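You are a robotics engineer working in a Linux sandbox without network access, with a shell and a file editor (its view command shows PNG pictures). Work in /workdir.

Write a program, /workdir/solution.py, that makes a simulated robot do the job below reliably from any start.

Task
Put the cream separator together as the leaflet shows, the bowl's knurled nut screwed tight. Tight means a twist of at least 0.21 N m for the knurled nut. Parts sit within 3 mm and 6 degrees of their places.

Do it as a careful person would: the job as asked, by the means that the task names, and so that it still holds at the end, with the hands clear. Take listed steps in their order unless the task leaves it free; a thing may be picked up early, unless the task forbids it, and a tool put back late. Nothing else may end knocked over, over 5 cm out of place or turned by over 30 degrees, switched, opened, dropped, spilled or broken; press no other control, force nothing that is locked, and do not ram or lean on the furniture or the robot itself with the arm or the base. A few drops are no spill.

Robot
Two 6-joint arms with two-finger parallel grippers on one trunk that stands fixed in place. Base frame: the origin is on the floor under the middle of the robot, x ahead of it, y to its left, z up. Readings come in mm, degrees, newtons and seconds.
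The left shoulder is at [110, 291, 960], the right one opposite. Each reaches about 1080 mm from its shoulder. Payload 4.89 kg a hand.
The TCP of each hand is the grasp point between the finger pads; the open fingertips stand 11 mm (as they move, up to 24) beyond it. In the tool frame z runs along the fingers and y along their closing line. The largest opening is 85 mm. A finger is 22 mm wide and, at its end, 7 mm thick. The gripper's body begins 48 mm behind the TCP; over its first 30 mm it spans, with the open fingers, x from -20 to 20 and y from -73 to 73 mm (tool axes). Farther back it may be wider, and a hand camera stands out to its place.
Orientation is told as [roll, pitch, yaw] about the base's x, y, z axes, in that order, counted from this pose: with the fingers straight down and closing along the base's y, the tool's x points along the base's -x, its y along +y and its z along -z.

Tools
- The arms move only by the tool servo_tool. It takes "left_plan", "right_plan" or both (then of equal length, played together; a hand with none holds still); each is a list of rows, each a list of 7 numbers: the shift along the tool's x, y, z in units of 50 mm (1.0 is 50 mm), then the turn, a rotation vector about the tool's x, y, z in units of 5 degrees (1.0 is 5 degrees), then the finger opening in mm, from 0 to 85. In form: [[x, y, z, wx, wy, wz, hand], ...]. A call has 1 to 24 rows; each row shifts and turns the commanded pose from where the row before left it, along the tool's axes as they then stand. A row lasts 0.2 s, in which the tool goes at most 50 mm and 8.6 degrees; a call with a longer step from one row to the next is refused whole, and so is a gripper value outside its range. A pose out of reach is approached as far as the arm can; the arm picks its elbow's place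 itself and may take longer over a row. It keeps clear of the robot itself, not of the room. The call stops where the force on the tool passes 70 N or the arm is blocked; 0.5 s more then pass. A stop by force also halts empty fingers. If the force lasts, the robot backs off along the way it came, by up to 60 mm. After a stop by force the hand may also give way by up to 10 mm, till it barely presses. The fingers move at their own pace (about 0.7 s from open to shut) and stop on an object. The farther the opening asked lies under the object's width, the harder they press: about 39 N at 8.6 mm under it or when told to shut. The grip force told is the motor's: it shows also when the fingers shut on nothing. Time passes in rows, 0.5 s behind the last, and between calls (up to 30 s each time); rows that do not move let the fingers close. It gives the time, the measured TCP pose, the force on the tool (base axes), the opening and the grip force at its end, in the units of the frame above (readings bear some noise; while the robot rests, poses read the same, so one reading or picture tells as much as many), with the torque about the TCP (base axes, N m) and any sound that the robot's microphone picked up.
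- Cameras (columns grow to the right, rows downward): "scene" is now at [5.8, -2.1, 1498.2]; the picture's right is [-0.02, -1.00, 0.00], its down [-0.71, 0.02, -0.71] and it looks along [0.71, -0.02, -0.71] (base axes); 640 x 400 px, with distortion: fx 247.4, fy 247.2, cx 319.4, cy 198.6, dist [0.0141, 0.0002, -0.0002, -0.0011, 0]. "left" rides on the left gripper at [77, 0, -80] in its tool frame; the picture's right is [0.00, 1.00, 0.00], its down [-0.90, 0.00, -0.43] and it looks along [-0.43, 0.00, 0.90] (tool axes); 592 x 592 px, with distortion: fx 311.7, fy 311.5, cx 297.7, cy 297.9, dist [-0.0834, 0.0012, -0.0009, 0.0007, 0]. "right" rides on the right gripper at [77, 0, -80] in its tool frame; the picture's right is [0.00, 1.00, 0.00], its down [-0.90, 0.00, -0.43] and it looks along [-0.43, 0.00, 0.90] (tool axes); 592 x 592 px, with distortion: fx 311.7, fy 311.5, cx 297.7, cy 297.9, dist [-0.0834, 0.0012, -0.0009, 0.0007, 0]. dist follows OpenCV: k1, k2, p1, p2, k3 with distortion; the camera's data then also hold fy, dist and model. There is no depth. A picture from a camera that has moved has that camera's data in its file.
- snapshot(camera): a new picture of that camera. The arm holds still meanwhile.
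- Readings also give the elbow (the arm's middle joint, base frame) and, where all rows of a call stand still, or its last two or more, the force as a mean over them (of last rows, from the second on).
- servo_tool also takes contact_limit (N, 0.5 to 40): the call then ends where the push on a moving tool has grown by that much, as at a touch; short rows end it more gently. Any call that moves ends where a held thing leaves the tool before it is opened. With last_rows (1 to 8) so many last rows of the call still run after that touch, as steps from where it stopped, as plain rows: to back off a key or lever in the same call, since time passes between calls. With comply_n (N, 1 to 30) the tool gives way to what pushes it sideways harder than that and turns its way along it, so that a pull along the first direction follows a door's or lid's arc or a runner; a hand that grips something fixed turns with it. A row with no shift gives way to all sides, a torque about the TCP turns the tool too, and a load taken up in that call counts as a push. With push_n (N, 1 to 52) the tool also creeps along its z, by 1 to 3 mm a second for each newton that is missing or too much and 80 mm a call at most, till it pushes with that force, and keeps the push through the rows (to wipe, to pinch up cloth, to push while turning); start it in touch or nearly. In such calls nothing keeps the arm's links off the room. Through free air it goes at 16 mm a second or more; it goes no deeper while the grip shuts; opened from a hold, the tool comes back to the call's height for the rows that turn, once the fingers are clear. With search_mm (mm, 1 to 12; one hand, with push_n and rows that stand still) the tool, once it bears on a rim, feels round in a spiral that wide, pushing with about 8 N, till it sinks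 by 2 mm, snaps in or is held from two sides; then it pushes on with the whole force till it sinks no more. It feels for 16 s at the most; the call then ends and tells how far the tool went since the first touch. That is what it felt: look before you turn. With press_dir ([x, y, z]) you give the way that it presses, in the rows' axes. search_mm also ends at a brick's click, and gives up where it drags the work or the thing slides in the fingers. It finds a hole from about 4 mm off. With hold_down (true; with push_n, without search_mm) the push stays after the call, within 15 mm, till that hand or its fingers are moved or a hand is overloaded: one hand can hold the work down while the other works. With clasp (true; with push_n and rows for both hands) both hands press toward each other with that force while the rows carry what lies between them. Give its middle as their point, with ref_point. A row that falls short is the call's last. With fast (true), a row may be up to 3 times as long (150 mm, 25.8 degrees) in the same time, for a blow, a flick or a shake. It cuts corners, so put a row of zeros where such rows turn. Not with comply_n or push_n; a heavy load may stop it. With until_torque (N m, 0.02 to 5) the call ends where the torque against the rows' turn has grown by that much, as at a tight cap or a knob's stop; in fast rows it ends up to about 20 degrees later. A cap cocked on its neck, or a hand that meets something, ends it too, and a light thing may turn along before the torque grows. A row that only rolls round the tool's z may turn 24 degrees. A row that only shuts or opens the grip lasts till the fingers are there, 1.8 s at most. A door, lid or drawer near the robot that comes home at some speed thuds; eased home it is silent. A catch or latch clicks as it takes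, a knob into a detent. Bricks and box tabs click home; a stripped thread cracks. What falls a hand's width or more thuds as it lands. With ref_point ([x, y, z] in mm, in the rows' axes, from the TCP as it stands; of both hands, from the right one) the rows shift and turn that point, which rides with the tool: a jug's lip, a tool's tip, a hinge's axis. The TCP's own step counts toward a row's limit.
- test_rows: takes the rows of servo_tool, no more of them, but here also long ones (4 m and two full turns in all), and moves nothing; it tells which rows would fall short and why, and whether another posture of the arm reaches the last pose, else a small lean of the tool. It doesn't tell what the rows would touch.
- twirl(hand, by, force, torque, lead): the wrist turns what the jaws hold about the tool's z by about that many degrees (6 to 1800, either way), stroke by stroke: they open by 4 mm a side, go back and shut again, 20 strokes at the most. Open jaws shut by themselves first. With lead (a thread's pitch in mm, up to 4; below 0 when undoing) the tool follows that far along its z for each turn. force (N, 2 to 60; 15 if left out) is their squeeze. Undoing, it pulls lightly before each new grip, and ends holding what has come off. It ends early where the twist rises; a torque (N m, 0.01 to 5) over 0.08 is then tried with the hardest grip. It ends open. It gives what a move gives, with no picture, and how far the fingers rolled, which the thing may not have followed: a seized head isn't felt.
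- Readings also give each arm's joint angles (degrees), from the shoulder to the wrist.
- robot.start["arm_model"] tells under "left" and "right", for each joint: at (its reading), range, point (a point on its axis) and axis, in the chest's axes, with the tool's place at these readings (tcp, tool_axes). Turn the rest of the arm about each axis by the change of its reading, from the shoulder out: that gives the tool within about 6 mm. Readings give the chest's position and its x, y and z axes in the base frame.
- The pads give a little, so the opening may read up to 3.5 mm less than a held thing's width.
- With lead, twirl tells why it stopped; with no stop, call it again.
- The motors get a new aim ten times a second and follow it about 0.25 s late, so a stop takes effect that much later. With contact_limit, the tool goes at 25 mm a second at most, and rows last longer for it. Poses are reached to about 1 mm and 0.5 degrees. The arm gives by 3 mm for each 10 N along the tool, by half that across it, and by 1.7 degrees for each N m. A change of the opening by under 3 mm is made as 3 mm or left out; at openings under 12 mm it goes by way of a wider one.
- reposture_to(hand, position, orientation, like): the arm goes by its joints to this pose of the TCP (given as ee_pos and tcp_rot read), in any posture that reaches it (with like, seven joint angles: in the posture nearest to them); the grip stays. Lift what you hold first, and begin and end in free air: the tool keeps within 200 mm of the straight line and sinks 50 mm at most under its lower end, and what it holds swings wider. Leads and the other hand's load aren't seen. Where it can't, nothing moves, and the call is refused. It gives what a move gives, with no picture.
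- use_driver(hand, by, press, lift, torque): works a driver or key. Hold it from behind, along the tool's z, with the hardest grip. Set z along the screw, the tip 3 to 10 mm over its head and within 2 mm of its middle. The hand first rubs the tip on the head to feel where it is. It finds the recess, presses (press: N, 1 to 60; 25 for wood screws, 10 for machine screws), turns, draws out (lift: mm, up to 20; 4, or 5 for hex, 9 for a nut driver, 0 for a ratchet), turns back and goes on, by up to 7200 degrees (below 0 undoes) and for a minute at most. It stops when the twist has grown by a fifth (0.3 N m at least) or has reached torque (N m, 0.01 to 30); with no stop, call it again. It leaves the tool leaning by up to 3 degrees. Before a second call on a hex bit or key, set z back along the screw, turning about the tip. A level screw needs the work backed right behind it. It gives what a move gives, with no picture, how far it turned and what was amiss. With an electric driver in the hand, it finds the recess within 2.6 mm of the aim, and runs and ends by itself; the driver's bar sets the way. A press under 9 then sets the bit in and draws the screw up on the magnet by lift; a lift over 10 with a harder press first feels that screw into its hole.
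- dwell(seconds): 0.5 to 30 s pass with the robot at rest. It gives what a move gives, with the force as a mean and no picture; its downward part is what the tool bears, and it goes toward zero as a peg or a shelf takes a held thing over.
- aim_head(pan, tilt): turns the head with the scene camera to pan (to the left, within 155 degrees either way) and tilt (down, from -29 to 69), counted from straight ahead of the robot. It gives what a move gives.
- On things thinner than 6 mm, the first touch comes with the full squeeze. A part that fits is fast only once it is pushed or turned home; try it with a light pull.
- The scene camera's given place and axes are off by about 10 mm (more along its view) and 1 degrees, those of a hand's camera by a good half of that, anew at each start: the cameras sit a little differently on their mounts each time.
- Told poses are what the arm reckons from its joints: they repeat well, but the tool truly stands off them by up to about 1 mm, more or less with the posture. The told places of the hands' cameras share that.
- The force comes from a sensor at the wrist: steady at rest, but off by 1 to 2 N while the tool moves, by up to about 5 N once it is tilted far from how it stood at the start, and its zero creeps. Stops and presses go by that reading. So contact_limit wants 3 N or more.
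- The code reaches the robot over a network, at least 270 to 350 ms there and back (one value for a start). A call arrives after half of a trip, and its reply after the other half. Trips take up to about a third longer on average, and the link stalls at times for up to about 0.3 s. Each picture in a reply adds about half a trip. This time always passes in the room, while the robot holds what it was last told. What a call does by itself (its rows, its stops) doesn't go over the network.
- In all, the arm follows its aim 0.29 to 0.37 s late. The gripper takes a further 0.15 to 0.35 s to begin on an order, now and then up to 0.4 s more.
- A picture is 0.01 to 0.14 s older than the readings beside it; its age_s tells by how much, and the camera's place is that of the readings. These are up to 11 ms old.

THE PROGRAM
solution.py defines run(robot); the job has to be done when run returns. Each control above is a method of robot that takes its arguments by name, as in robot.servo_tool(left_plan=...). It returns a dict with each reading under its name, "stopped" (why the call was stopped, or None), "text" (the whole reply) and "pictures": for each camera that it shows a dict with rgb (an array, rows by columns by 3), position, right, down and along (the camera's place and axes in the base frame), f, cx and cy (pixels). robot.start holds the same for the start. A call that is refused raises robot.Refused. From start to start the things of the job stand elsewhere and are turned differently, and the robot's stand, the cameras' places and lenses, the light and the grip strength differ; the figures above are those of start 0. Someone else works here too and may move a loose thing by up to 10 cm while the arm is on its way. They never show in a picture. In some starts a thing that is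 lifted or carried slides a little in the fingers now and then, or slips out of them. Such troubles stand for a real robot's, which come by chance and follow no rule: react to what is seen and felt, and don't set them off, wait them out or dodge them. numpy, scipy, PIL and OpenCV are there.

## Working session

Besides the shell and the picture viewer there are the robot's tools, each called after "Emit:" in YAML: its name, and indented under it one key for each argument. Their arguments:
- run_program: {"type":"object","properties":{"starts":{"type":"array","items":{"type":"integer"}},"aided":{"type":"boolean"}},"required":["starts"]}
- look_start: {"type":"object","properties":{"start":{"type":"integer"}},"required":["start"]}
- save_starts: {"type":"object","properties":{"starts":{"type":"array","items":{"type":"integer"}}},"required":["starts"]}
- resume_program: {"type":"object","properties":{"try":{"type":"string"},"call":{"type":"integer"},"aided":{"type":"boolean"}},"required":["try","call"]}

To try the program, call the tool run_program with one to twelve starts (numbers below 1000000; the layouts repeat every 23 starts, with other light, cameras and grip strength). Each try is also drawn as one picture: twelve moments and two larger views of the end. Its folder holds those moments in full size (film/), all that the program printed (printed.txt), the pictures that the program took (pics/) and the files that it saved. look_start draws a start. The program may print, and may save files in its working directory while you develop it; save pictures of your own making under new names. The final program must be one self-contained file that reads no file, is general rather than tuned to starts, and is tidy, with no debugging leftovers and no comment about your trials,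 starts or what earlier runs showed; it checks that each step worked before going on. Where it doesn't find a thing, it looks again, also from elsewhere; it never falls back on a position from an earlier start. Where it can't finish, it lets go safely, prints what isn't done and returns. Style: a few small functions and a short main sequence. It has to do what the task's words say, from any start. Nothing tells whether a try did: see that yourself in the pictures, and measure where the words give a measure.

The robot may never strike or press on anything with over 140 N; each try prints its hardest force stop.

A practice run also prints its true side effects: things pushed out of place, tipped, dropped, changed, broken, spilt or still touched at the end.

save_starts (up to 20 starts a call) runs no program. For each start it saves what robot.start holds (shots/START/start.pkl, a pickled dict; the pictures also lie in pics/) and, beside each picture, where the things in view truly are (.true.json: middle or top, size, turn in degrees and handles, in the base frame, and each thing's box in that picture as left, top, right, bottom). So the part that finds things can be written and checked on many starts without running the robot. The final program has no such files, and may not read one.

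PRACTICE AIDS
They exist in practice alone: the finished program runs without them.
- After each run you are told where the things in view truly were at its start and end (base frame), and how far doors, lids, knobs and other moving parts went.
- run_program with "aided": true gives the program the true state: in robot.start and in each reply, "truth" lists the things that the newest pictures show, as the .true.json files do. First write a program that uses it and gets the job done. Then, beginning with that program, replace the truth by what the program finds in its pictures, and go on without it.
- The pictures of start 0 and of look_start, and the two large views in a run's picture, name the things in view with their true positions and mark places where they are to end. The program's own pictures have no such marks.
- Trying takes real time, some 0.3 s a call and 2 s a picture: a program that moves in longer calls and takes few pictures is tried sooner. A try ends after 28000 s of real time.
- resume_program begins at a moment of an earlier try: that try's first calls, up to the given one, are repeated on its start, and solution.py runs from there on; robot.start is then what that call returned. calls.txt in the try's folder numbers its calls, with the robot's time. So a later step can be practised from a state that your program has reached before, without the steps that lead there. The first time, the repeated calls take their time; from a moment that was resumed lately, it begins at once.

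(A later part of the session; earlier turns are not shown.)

Emit:
run_program:
  starts: [3,5,13,19,0,4,8,10,12,16]
  aided: true

```text
start 3: the program ran to its end; ended at 1228 s after 431 calls; force stops 0; side effects: none; picture: runs/030_start3/film.png
truly, at the start (base frame, mm): bowl base middle [754.0, 482.0, 781.0], turned 123.0 degrees; rubber seal middle [866.0, 248.0, 766.0], turned -86.0 degrees; cone disc middle [702.0, 152.0, 771.0], turned -86.0 degrees; cone disc middle [697.0, 237.0, 771.0], turned -86.0 degrees; cone disc middle [691.0, 322.0, 771.0], turned -86.0 degrees; cone disc middle [787.0, 158.0, 771.0], turned -86.0 degrees; cone disc middle [781.0, 243.0, 771.0], turned -86.0 degrees; cone disc middle [776.0, 328.0, 771.0], turned -86.0 degrees; necked top disc middle [872.0, 163.0, 778.0], turned -86.0 degrees; bowl hood middle [953.0, 454.0, 768.0], turned 93.0 degrees; skim milk spout middle [778.0, -230.0, 777.0], turned -134.0 degrees; cream spout middle [1112.0, -263.0, 765.0], turned 0.0 degrees; float chamber middle [751.0, -508.0, 763.0], turned 169.0 degrees; float middle [958.0, 81.0, 756.0], turned -82.0 degrees; milk tank middle [994.0, -556.0, 791.0], turned -81.0 degrees; tap peg middle [946.0, 277.0, 747.0], turned 25.0 degrees
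truly, at the end (base frame, mm): bowl base middle [754.0, 482.0, 781.0], turned 123.0 degrees; rubber seal middle [866.0, 248.0, 766.0], turned -86.0 degrees; cone disc middle [702.0, 152.0, 771.0], turned -86.0 degrees; cone disc middle [697.0, 237.0, 771.0], turned -86.0 degrees; cone disc middle [691.0, 322.0, 771.0], turned -86.0 degrees; cone disc middle [787.0, 158.0, 771.0], turned -86.0 degrees; cone disc middle [781.0, 243.0, 771.0], turned -86.0 degrees; cone disc middle [776.0, 328.0, 771.0], turned -86.0 degrees; necked top disc middle [872.0, 163.0, 778.0], turned -86.0 degrees; bowl hood middle [953.0, 454.0, 768.0], turned 93.0 degrees; skim milk spout middle [801.0, -11.0, 854.0], turned -90.0 degrees; cream spout middle [756.0, -223.0, 765.0], turned 25.0 degrees; float chamber middle [720.0, -440.0, 763.0], turned -130.0 degrees; float middle [719.0, -441.0, 767.0], turned -71.0 degrees; milk tank middle [879.0, -320.0, 791.0], turned -178.0 degrees; tap peg middle [866.0, 483.0, 747.0], turned -30.0 degrees
Mishap: the hand lost its load or did not get through
Mishap: the skim milk spout did not come up
Mishap: the hand lost its load or did not get through
Mishap: the hand lost its load or did not get through
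Mishap: the milk tank does not sit right
Mishap: the float chamber does not sit right
Mishap: the cream spout does not sit right
CRASH RuntimeError('cap')

start 5: the program ran to its end; ended at 1349 s after 431 calls; force stops 0; side effects: sep tank on the floor; picture: runs/030_start5/film.png
truly, at the start (base frame, mm): bowl base middle [792.0, 430.0, 781.0], turned 87.0 degrees; rubber seal middle [829.0, 206.0, 766.0], turned -87.0 degrees; cone disc middle [663.0, 113.0, 771.0], turned -87.0 degrees; cone disc middle [659.0, 198.0, 771.0], turned -87.0 degrees; cone disc middle [655.0, 282.0, 771.0], turned -87.0 degrees; cone disc middle [748.0, 117.0, 771.0], turned -87.0 degrees; cone disc middle [744.0, 202.0, 771.0], turned -87.0 degrees; cone disc middle [740.0, 287.0, 771.0], turned -87.0 degrees; necked top disc middle [833.0, 121.0, 778.0], turned -87.0 degrees; bowl hood middle [670.0, 422.0, 768.0], turned 83.0 degrees; skim milk spout middle [670.0, -293.0, 777.0], turned 89.0 degrees; cream spout middle [912.0, -281.0, 765.0], turned 54.0 degrees; float chamber middle [760.0, -486.0, 763.0], turned 83.0 degrees; float middle [956.0, -93.0, 756.0], turned 26.0 degrees; milk tank middle [971.0, -536.0, 791.0], turned -156.0 degrees; tap peg middle [888.0, 40.0, 747.0], turned -45.0 degrees
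truly, at the end (base frame, mm): bowl base middle [792.0, 430.0, 781.0], turned 87.0 degrees; rubber seal middle [829.0, 206.0, 766.0], turned -87.0 degrees; cone disc middle [665.0, 113.0, 771.0], turned -87.0 degrees; cone disc middle [658.0, 198.0, 771.0], turned -105.0 degrees; cone disc middle [655.0, 282.0, 771.0], turned -87.0 degrees; cone disc middle [748.0, 117.0, 771.0], turned -87.0 degrees; cone disc middle [744.0, 202.0, 771.0], turned -87.0 degrees; cone disc middle [740.0, 287.0, 771.0], turned -87.0 degrees; necked top disc middle [833.0, 121.0, 778.0], turned -87.0 degrees; bowl hood middle [670.0, 422.0, 768.0], turned 83.0 degrees; skim milk spout middle [757.0, -13.0, 854.0], turned -99.0 degrees; cream spout middle [747.0, -93.0, 898.0], turned -96.0 degrees; float chamber middle [752.0, -55.0, 939.0], turned 92.0 degrees; float middle [753.0, -58.0, 943.0], turned -156.0 degrees; milk tank middle [279.0, 342.0, 63.0], turned -158.0 degrees; tap peg middle [911.0, -164.0, 747.0], turned 122.0 degrees
Mishap: the hand lost its load or did not get through
Mishap: the hand lost its load or did not get through
Mishap: the hand lost its load or did not get through
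Mishap: the hand lost its load or did not get through
Mishap: the milk tank does not sit right
Mishap: the float chamber does not sit right
CRASH RuntimeError('cap')

start 13: the program ran to its end; ended at 795 s after 310 calls; force stops 0; side effects: none; picture: runs/030_start13/film.png
truly, at the start (base frame, mm): bowl base middle [693.0, 525.0, 781.0], turned -24.0 degrees; rubber seal middle [815.0, 285.0, 766.0], turned -84.0 degrees; cone disc middle [654.0, 184.0, 771.0], turned -84.0 degrees; cone disc middle [646.0, 268.0, 771.0], turned -84.0 degrees; cone disc middle [638.0, 353.0, 771.0], turned -84.0 degrees; cone disc middle [739.0, 192.0, 771.0], turned -84.0 degrees; cone disc middle [731.0, 276.0, 771.0], turned -84.0 degrees; cone disc middle [723.0, 361.0, 771.0], turned -84.0 degrees; necked top disc middle [824.0, 200.0, 778.0], turned -84.0 degrees; bowl hood middle [831.0, 500.0, 768.0], turned 134.0 degrees; skim milk spout middle [675.0, -186.0, 777.0], turned 82.0 degrees; cream spout middle [925.0, -106.0, 765.0], turned 17.0 degrees; float chamber middle [663.0, -412.0, 763.0], turned -41.0 degrees; float middle [917.0, 47.0, 756.0], turned -106.0 degrees; milk tank middle [904.0, -456.0, 791.0], turned -60.0 degrees; tap peg middle [975.0, 190.0, 747.0], turned -145.0 degrees
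truly, at the end (base frame, mm): bowl base middle [693.0, 525.0, 781.0], turned -24.0 degrees; rubber seal middle [815.0, 285.0, 766.0], turned -84.0 degrees; cone disc middle [654.0, 184.0, 771.0], turned -84.0 degrees; cone disc middle [646.0, 268.0, 771.0], turned -84.0 degrees; cone disc middle [638.0, 353.0, 771.0], turned -84.0 degrees; cone disc middle [739.0, 192.0, 771.0], turned -84.0 degrees; cone disc middle [731.0, 276.0, 771.0], turned -84.0 degrees; cone disc middle [723.0, 361.0, 771.0], turned -84.0 degrees; necked top disc middle [824.0, 200.0, 778.0], turned -84.0 degrees; bowl hood middle [831.0, 500.0, 768.0], turned 134.0 degrees; skim milk spout middle [749.0, 90.0, 854.0], turned -90.0 degrees; cream spout middle [749.0, 9.0, 898.0], turned -90.0 degrees; float chamber middle [750.0, 49.0, 939.0], turned -5.0 degrees; milk tank middle [749.0, 49.0, 1002.0], turned -29.0 degrees; tap peg middle [749.0, 50.0, 1027.0], turned 91.0 degrees; knurled nut middle [959.0, 342.0, 746.0], turned -15.0 degrees
Mishap: the hand lost its load or did not get through
Mishap: the hand lost its load or did not get through
Mishap: the skim milk spout does not sit right
The separator is put together.

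start 19: the program ran to its end; ended at 1137 s after 431 calls; force stops 0; side effects: sep tank is still touched; picture: runs/030_start19/film.png
truly, at the start (base frame, mm): bowl base middle [662.0, 490.0, 781.0], turned -93.0 degrees; rubber seal middle [802.0, 245.0, 766.0], turned -88.0 degrees; cone disc middle [636.0, 153.0, 771.0], turned -88.0 degrees; cone disc middle [632.0, 238.0, 771.0], turned -88.0 degrees; cone disc middle [629.0, 323.0, 771.0], turned -88.0 degrees; cone disc middle [721.0, 156.0, 771.0], turned -88.0 degrees; cone disc middle [717.0, 241.0, 771.0], turned -88.0 degrees; cone disc middle [714.0, 326.0, 771.0], turned -88.0 degrees; necked top disc middle [806.0, 160.0, 778.0], turned -88.0 degrees; bowl hood middle [855.0, 520.0, 768.0], turned -166.0 degrees; skim milk spout middle [661.0, -237.0, 777.0], turned 94.0 degrees; cream spout middle [848.0, -208.0, 765.0], turned -88.0 degrees; float chamber middle [682.0, -470.0, 763.0], turned 102.0 degrees; float middle [968.0, -208.0, 756.0], turned -127.0 degrees; milk tank middle [940.0, -522.0, 791.0], turned 101.0 degrees; tap peg middle [655.0, 554.0, 747.0], turned 146.0 degrees
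truly, at the end (base frame, mm): bowl base middle [662.0, 490.0, 781.0], turned -93.0 degrees; rubber seal middle [802.0, 245.0, 766.0], turned -88.0 degrees; cone disc middle [636.0, 153.0, 771.0], turned -88.0 degrees; cone disc middle [632.0, 238.0, 771.0], turned -88.0 degrees; cone disc middle [629.0, 323.0, 771.0], turned -88.0 degrees; cone disc middle [721.0, 156.0, 771.0], turned -88.0 degrees; cone disc middle [717.0, 241.0, 771.0], turned -88.0 degrees; cone disc middle [714.0, 326.0, 771.0], turned -88.0 degrees; necked top disc middle [806.0, 160.0, 778.0], turned -88.0 degrees; bowl hood middle [855.0, 520.0, 768.0], turned -166.0 degrees; skim milk spout middle [756.0, 40.0, 854.0], turned -98.0 degrees; cream spout middle [743.0, -38.0, 898.0], turned -100.0 degrees; float chamber middle [750.0, 0.0, 939.0], turned 161.0 degrees; float middle [749.0, -1.0, 943.0], turned -103.0 degrees; milk tank middle [750.0, 0.0, 1003.0], turned 138.0 degrees; tap peg middle [863.0, 61.0, 747.0], turned -159.0 degrees
Mishap: the hand lost its load or did not get through
Mishap: the cream spout did not come up
Mishap: the hand lost its load or did not get through
Mishap: the hand lost its load or did not get through
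Mishap: the hand lost its load or met something on its way down
Mishap: the milk tank does not sit right
Mishap: the float chamber does not sit right
Mishap: the hand lost its load or met something on its way down
CRASH RuntimeError('cap')

start 0: the program ran to its end; ended at 1117 s after 281 calls; force stops 0; side effects: none; picture: runs/030_start0/film.png
truly, at the start (base frame, mm): bowl base middle [655.0, 524.0, 781.0], turned -161.0 degrees; rubber seal middle [825.0, 268.0, 766.0], turned -90.0 degrees; cone disc middle [655.0, 183.0, 771.0], turned -90.0 degrees; cone disc middle [655.0, 268.0, 771.0], turned -90.0 degrees; cone disc middle [654.0, 353.0, 771.0], turned -90.0 degrees; cone disc middle [740.0, 183.0, 771.0], turned -90.0 degrees; cone disc middle [740.0, 268.0, 771.0], turned -90.0 degrees; cone disc middle [739.0, 353.0, 771.0], turned -90.0 degrees; necked top disc middle [825.0, 183.0, 778.0], turned -90.0 degrees; bowl hood middle [871.0, 494.0, 768.0], turned 143.0 degrees; skim milk spout middle [686.0, -232.0, 777.0], turned 88.0 degrees; cream spout middle [975.0, -172.0, 765.0], turned 180.0 degrees; float chamber middle [668.0, -433.0, 763.0], turned 13.0 degrees; float middle [630.0, 70.0, 756.0], turned -32.0 degrees; milk tank middle [882.0, -469.0, 791.0], turned 6.0 degrees; tap peg middle [748.0, 112.0, 747.0], turned -92.0 degrees
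truly, at the end (base frame, mm): bowl base middle [655.0, 524.0, 781.0], turned -161.0 degrees; rubber seal middle [825.0, 268.0, 766.0], turned -90.0 degrees; cone disc middle [655.0, 183.0, 771.0], turned -90.0 degrees; cone disc middle [655.0, 268.0, 771.0], turned -90.0 degrees; cone disc middle [654.0, 353.0, 771.0], turned -90.0 degrees; cone disc middle [740.0, 183.0, 771.0], turned -90.0 degrees; cone disc middle [740.0, 268.0, 771.0], turned -90.0 degrees; cone disc middle [739.0, 353.0, 771.0], turned -90.0 degrees; necked top disc middle [825.0, 183.0, 778.0], turned -90.0 degrees; bowl hood middle [871.0, 494.0, 768.0], turned 143.0 degrees; skim milk spout middle [749.0, 39.0, 854.0], turned -90.0 degrees; cream spout middle [1217.0, -347.0, 787.0], turned -75.0 degrees; float chamber middle [668.0, -433.0, 763.0], turned 13.0 degrees; float middle [630.0, 70.0, 756.0], turned -32.0 degrees; milk tank middle [882.0, -469.0, 791.0], turned 6.0 degrees; tap peg middle [801.0, -270.0, 747.0], turned 0.0 degrees
Mishap: the hand lost its load or did not get through
Mishap: there is no way to take the cream spout
Mishap: there is no way to take the cream spout
Mishap: there is no way to take the cream spout
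Mishap: there is no way to take the cream spout
Mishap: there is no way to take the cream spout
Mishap: there is no way to take the cream spout
Mishap: there is no way to take the cream spout
Mishap: there is no way to take the cream spout
Mishap: there is no way to take the cream spout
Mishap: there is no way to take the cream spout
Mishap: there is no way to take the cream spout
Mishap: there is no way to take the cream spout
Mishap: there is no way to take the cream spout
Mishap: there is no way to take the cream spout
Mishap: there is no way to take the cream spout
Stopped, as trying again did not help. Not done: fit the cream spout, fit the float chamber, fit the float, fit the milk tank, fit the tap peg

start 4: the program ran to its end; ended at 733 s after 272 calls; force stops 0; side effects: none; picture: runs/030_start4/film.png
truly, at the start (base frame, mm): bowl base middle [689.0, 388.0, 781.0], turned 112.0 degrees; rubber seal middle [813.0, 190.0, 766.0], turned -93.0 degrees; cone disc middle [639.0, 115.0, 771.0], turned -93.0 degrees; cone disc middle [644.0, 200.0, 771.0], turned -93.0 degrees; cone disc middle [649.0, 285.0, 771.0], turned -93.0 degrees; cone disc middle [724.0, 110.0, 771.0], turned -93.0 degrees; cone disc middle [729.0, 195.0, 771.0], turned -93.0 degrees; cone disc middle [733.0, 280.0, 771.0], turned -93.0 degrees; necked top disc middle [808.0, 105.0, 778.0], turned -93.0 degrees; bowl hood middle [918.0, 284.0, 768.0], turned -167.0 degrees; skim milk spout middle [722.0, -225.0, 777.0], turned -179.0 degrees; cream spout middle [1028.0, -259.0, 765.0], turned -10.0 degrees; float chamber middle [693.0, -477.0, 763.0], turned 169.0 degrees; float middle [882.0, -127.0, 756.0], turned 158.0 degrees; milk tank middle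 [924.0, -538.0, 791.0], turned -144.0 degrees; tap peg middle [713.0, 466.0, 747.0], turned 120.0 degrees
truly, at the end (base frame, mm): bowl base middle [689.0, 388.0, 781.0], turned 112.0 degrees; rubber seal middle [813.0, 190.0, 766.0], turned -93.0 degrees; cone disc middle [639.0, 115.0, 771.0], turned -93.0 degrees; cone disc middle [644.0, 200.0, 771.0], turned -93.0 degrees; cone disc middle [649.0, 285.0, 771.0], turned -93.0 degrees; cone disc middle [724.0, 110.0, 771.0], turned -93.0 degrees; cone disc middle [729.0, 195.0, 771.0], turned -93.0 degrees; cone disc middle [733.0, 280.0, 771.0], turned -93.0 degrees; necked top disc middle [808.0, 105.0, 778.0], turned -93.0 degrees; bowl hood middle [918.0, 284.0, 768.0], turned -167.0 degrees; skim milk spout middle [750.0, -11.0, 854.0], turned -91.0 degrees; cream spout middle [750.0, -91.0, 898.0], turned -91.0 degrees; float chamber middle [751.0, -50.0, 939.0], turned -151.0 degrees; milk tank middle [751.0, -51.0, 1002.0], turned -114.0 degrees; tap peg middle [752.0, -51.0, 1027.0], turned 90.0 degrees; knurled nut middle [928.0, 106.0, 746.0], turned -162.0 degrees
Mishap: the hand lost its load or did not get through
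Mishap: the hand lost its load or did not get through
The separator is put together.

start 8: the program ran to its end; ended at 1107 s after 431 calls; force stops 0; side effects: none; picture: runs/030_start8/film.png
truly, at the start (base frame, mm): bowl base middle [673.0, 370.0, 781.0], turned 43.0 degrees; rubber seal middle [825.0, 155.0, 766.0], turned -94.0 degrees; cone disc middle [650.0, 81.0, 771.0], turned -94.0 degrees; cone disc middle [655.0, 166.0, 771.0], turned -94.0 degrees; cone disc middle [661.0, 251.0, 771.0], turned -94.0 degrees; cone disc middle [735.0, 76.0, 771.0], turned -94.0 degrees; cone disc middle [740.0, 161.0, 771.0], turned -94.0 degrees; cone disc middle [746.0, 246.0, 771.0], turned -94.0 degrees; necked top disc middle [820.0, 71.0, 778.0], turned -94.0 degrees; bowl hood middle [783.0, 450.0, 768.0], turned 110.0 degrees; skim milk spout middle [672.0, -362.0, 777.0], turned 82.0 degrees; cream spout middle [940.0, -280.0, 765.0], turned -158.0 degrees; float chamber middle [726.0, -580.0, 763.0], turned 43.0 degrees; float middle [620.0, -154.0, 756.0], turned -11.0 degrees; milk tank middle [978.0, -519.0, 791.0], turned 83.0 degrees; tap peg middle [908.0, 289.0, 747.0], turned 20.0 degrees
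truly, at the end (base frame, mm): rubber seal middle [825.0, 155.0, 766.0], turned -94.0 degrees; cone disc middle [650.0, 81.0, 771.0], turned -94.0 degrees; cone disc middle [655.0, 166.0, 771.0], turned -94.0 degrees; cone disc middle [735.0, 76.0, 771.0], turned -94.0 degrees; cone disc middle [740.0, 161.0, 771.0], turned -94.0 degrees; cone disc middle [746.0, 246.0, 771.0], turned -94.0 degrees; necked top disc middle [820.0, 71.0, 778.0], turned -94.0 degrees; skim milk spout middle [751.0, -58.0, 854.0], turned -93.0 degrees; cream spout middle [742.0, -133.0, 897.0], turned -104.0 degrees; float chamber middle [719.0, -520.0, 763.0], turned -10.0 degrees; float middle [718.0, -516.0, 767.0], turned -99.0 degrees; milk tank middle [877.0, -361.0, 791.0], turned -107.0 degrees; tap peg middle [882.0, 384.0, 747.0], turned -60.0 degrees; drying board middle [740.0, 161.0, 761.0], turned -94.0 degrees
Mishap: the hand lost its load or did not get through
Mishap: the hand lost its load or did not get through
Mishap: the hand lost its load or did not get through
Mishap: the float does not sit right
Mishap: the milk tank does not sit right
Mishap: the float chamber does not sit right
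Mishap: the fingers met something on the way to the float
Mishap: the cream spout does not sit right
CRASH RuntimeError('cap')

start 10: the program ran to its end; ended at 769 s after 297 calls; force stops 0; side effects: none; picture: runs/030_start10/film.png
truly, at the start (base frame, mm): bowl base middle [679.0, 465.0, 781.0], turned 148.0 degrees; rubber seal middle [864.0, 271.0, 766.0], turned -89.0 degrees; cone disc middle [696.0, 183.0, 771.0], turned -89.0 degrees; cone disc middle [694.0, 268.0, 771.0], turned -89.0 degrees; cone disc middle [692.0, 353.0, 771.0], turned -89.0 degrees; cone disc middle [781.0, 185.0, 771.0], turned -89.0 degrees; cone disc middle [779.0, 270.0, 771.0], turned -89.0 degrees; cone disc middle [777.0, 355.0, 771.0], turned -89.0 degrees; necked top disc middle [866.0, 186.0, 778.0], turned -89.0 degrees; bowl hood middle [808.0, 512.0, 768.0], turned -127.0 degrees; skim milk spout middle [711.0, -225.0, 777.0], turned 86.0 degrees; cream spout middle [873.0, -238.0, 765.0], turned -108.0 degrees; float chamber middle [792.0, -458.0, 763.0], turned 113.0 degrees; float middle [944.0, -48.0, 756.0], turned -48.0 degrees; milk tank middle [1093.0, -449.0, 791.0], turned 10.0 degrees; tap peg middle [898.0, 524.0, 747.0], turned -47.0 degrees
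truly, at the end (base frame, mm): bowl base middle [679.0, 465.0, 781.0], turned 148.0 degrees; rubber seal middle [864.0, 271.0, 766.0], turned -89.0 degrees; cone disc middle [696.0, 183.0, 771.0], turned -89.0 degrees; cone disc middle [694.0, 268.0, 771.0], turned -89.0 degrees; cone disc middle [692.0, 353.0, 771.0], turned -89.0 degrees; cone disc middle [781.0, 185.0, 771.0], turned -89.0 degrees; cone disc middle [779.0, 270.0, 771.0], turned -89.0 degrees; cone disc middle [777.0, 355.0, 771.0], turned -89.0 degrees; necked top disc middle [866.0, 186.0, 778.0], turned -89.0 degrees; bowl hood middle [808.0, 512.0, 768.0], turned -127.0 degrees; skim milk spout middle [800.0, 40.0, 854.0], turned -90.0 degrees; cream spout middle [799.0, -40.0, 898.0], turned -91.0 degrees; float chamber middle [799.0, 0.0, 939.0], turned 118.0 degrees; milk tank middle [798.0, 0.0, 1002.0], turned 111.0 degrees; tap peg middle [798.0, 0.0, 1027.0], turned 90.0 degrees; knurled nut middle [931.0, 97.0, 746.0], turned -165.0 degrees
Mishap: the hand lost its load or did not get through
Mishap: the hand lost its load or did not get through
Mishap: the hand lost its load or did not get through
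Mishap: the hand lost its load or did not get through
The separator is put together.

start 12: the program ran to its end; ended at 797 s after 285 calls; force stops 0; side effects: none; picture: runs/030_start12/film.png
truly, at the start (base frame, mm): bowl base middle [776.0, 463.0, 781.0], turned -166.0 degrees; rubber seal middle [902.0, 164.0, 766.0], turned -91.0 degrees; cone disc middle [730.0, 83.0, 771.0], turned -91.0 degrees; cone disc middle [732.0, 168.0, 771.0], turned -91.0 degrees; cone disc middle [734.0, 253.0, 771.0], turned -91.0 degrees; cone disc middle [815.0, 81.0, 771.0], turned -91.0 degrees; cone disc middle [817.0, 166.0, 771.0], turned -91.0 degrees; cone disc middle [819.0, 251.0, 771.0], turned -91.0 degrees; necked top disc middle [900.0, 79.0, 778.0], turned -91.0 degrees; bowl hood middle [933.0, 358.0, 768.0], turned 13.0 degrees; skim milk spout middle [685.0, -298.0, 777.0], turned -92.0 degrees; cream spout middle [867.0, -336.0, 765.0], turned -100.0 degrees; float chamber middle [802.0, -581.0, 763.0], turned -117.0 degrees; float middle [979.0, -59.0, 756.0], turned -157.0 degrees; milk tank middle [1020.0, -578.0, 791.0], turned -79.0 degrees; tap peg middle [776.0, 351.0, 747.0], turned -67.0 degrees
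truly, at the end (base frame, mm): bowl base middle [776.0, 463.0, 781.0], turned -166.0 degrees; rubber seal middle [902.0, 164.0, 766.0], turned -91.0 degrees; cone disc middle [730.0, 83.0, 771.0], turned -91.0 degrees; cone disc middle [732.0, 168.0, 771.0], turned -91.0 degrees; cone disc middle [734.0, 253.0, 771.0], turned -91.0 degrees; cone disc middle [815.0, 81.0, 771.0], turned -91.0 degrees; cone disc middle [817.0, 166.0, 771.0], turned -91.0 degrees; cone disc middle [819.0, 251.0, 771.0], turned -91.0 degrees; necked top disc middle [900.0, 79.0, 778.0], turned -91.0 degrees; bowl hood middle [933.0, 358.0, 768.0], turned 13.0 degrees; skim milk spout middle [801.0, -60.0, 854.0], turned -91.0 degrees; cream spout middle [802.0, -140.0, 898.0], turned -89.0 degrees; float chamber middle [801.0, -101.0, 939.0], turned -102.0 degrees; milk tank middle [800.0, -101.0, 1002.0], turned -79.0 degrees; tap peg middle [800.0, -101.0, 1027.0], turned 89.0 degrees; knurled nut middle [689.0, -32.0, 746.0], turned -81.0 degrees
Mishap: the hand lost its load or did not get through
Mishap: the hand lost its load or did not get through
Mishap: the hand lost its load or did not get through
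The separator is put together.

start 16: the program ran to its end; ended at 1243 s after 431 calls; force stops 0; side effects: none; picture: runs/030_start16/film.png
truly, at the start (base frame, mm): bowl base middle [688.0, 376.0, 781.0], turned -165.0 degrees; rubber seal middle [957.0, 149.0, 766.0], turned -101.0 degrees; cone disc middle [774.0, 97.0, 771.0], turned -101.0 degrees; cone disc middle [790.0, 180.0, 771.0], turned -101.0 degrees; cone disc middle [805.0, 264.0, 771.0], turned -101.0 degrees; cone disc middle [858.0, 81.0, 771.0], turned -101.0 degrees; cone disc middle [873.0, 165.0, 771.0], turned -101.0 degrees; cone disc middle [889.0, 248.0, 771.0], turned -101.0 degrees; necked top disc middle [941.0, 66.0, 778.0], turned -101.0 degrees; bowl hood middle [903.0, 504.0, 768.0], turned 159.0 degrees; skim milk spout middle [768.0, -272.0, 777.0], turned -104.0 degrees; cream spout middle [1100.0, -216.0, 765.0], turned 83.0 degrees; float chamber middle [712.0, -539.0, 763.0], turned -142.0 degrees; float middle [657.0, -65.0, 756.0], turned 20.0 degrees; milk tank middle [941.0, -552.0, 791.0], turned -41.0 degrees; tap peg middle [943.0, 418.0, 747.0], turned -112.0 degrees
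truly, at the end (base frame, mm): bowl base middle [688.0, 376.0, 781.0], turned -165.0 degrees; rubber seal middle [957.0, 149.0, 766.0], turned -101.0 degrees; cone disc middle [774.0, 97.0, 771.0], turned -101.0 degrees; cone disc middle [790.0, 180.0, 771.0], turned -101.0 degrees; cone disc middle [805.0, 264.0, 771.0], turned -101.0 degrees; cone disc middle [858.0, 81.0, 771.0], turned -101.0 degrees; cone disc middle [873.0, 165.0, 771.0], turned -101.0 degrees; cone disc middle [889.0, 248.0, 771.0], turned -101.0 degrees; necked top disc middle [941.0, 66.0, 778.0], turned -101.0 degrees; bowl hood middle [903.0, 504.0, 768.0], turned 159.0 degrees; skim milk spout middle [801.0, -10.0, 854.0], turned -95.0 degrees; cream spout middle [701.0, -483.0, 765.0], turned 118.0 degrees; float chamber middle [840.0, -399.0, 763.0], turned 118.0 degrees; float middle [836.0, -399.0, 767.0], turned 162.0 degrees; milk tank middle [744.0, -206.0, 803.0], turned -13.0 degrees; tap peg middle [924.0, 385.0, 747.0], turned -60.0 degrees
Mishap: the hand lost its load or did not get through
Mishap: the hand lost its load or did not get through
Mishap: the hand lost its load or did not get through
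Mishap: the float chamber does not sit right
Mishap: the cream spout does not sit right
CRASH RuntimeError('cap')
```

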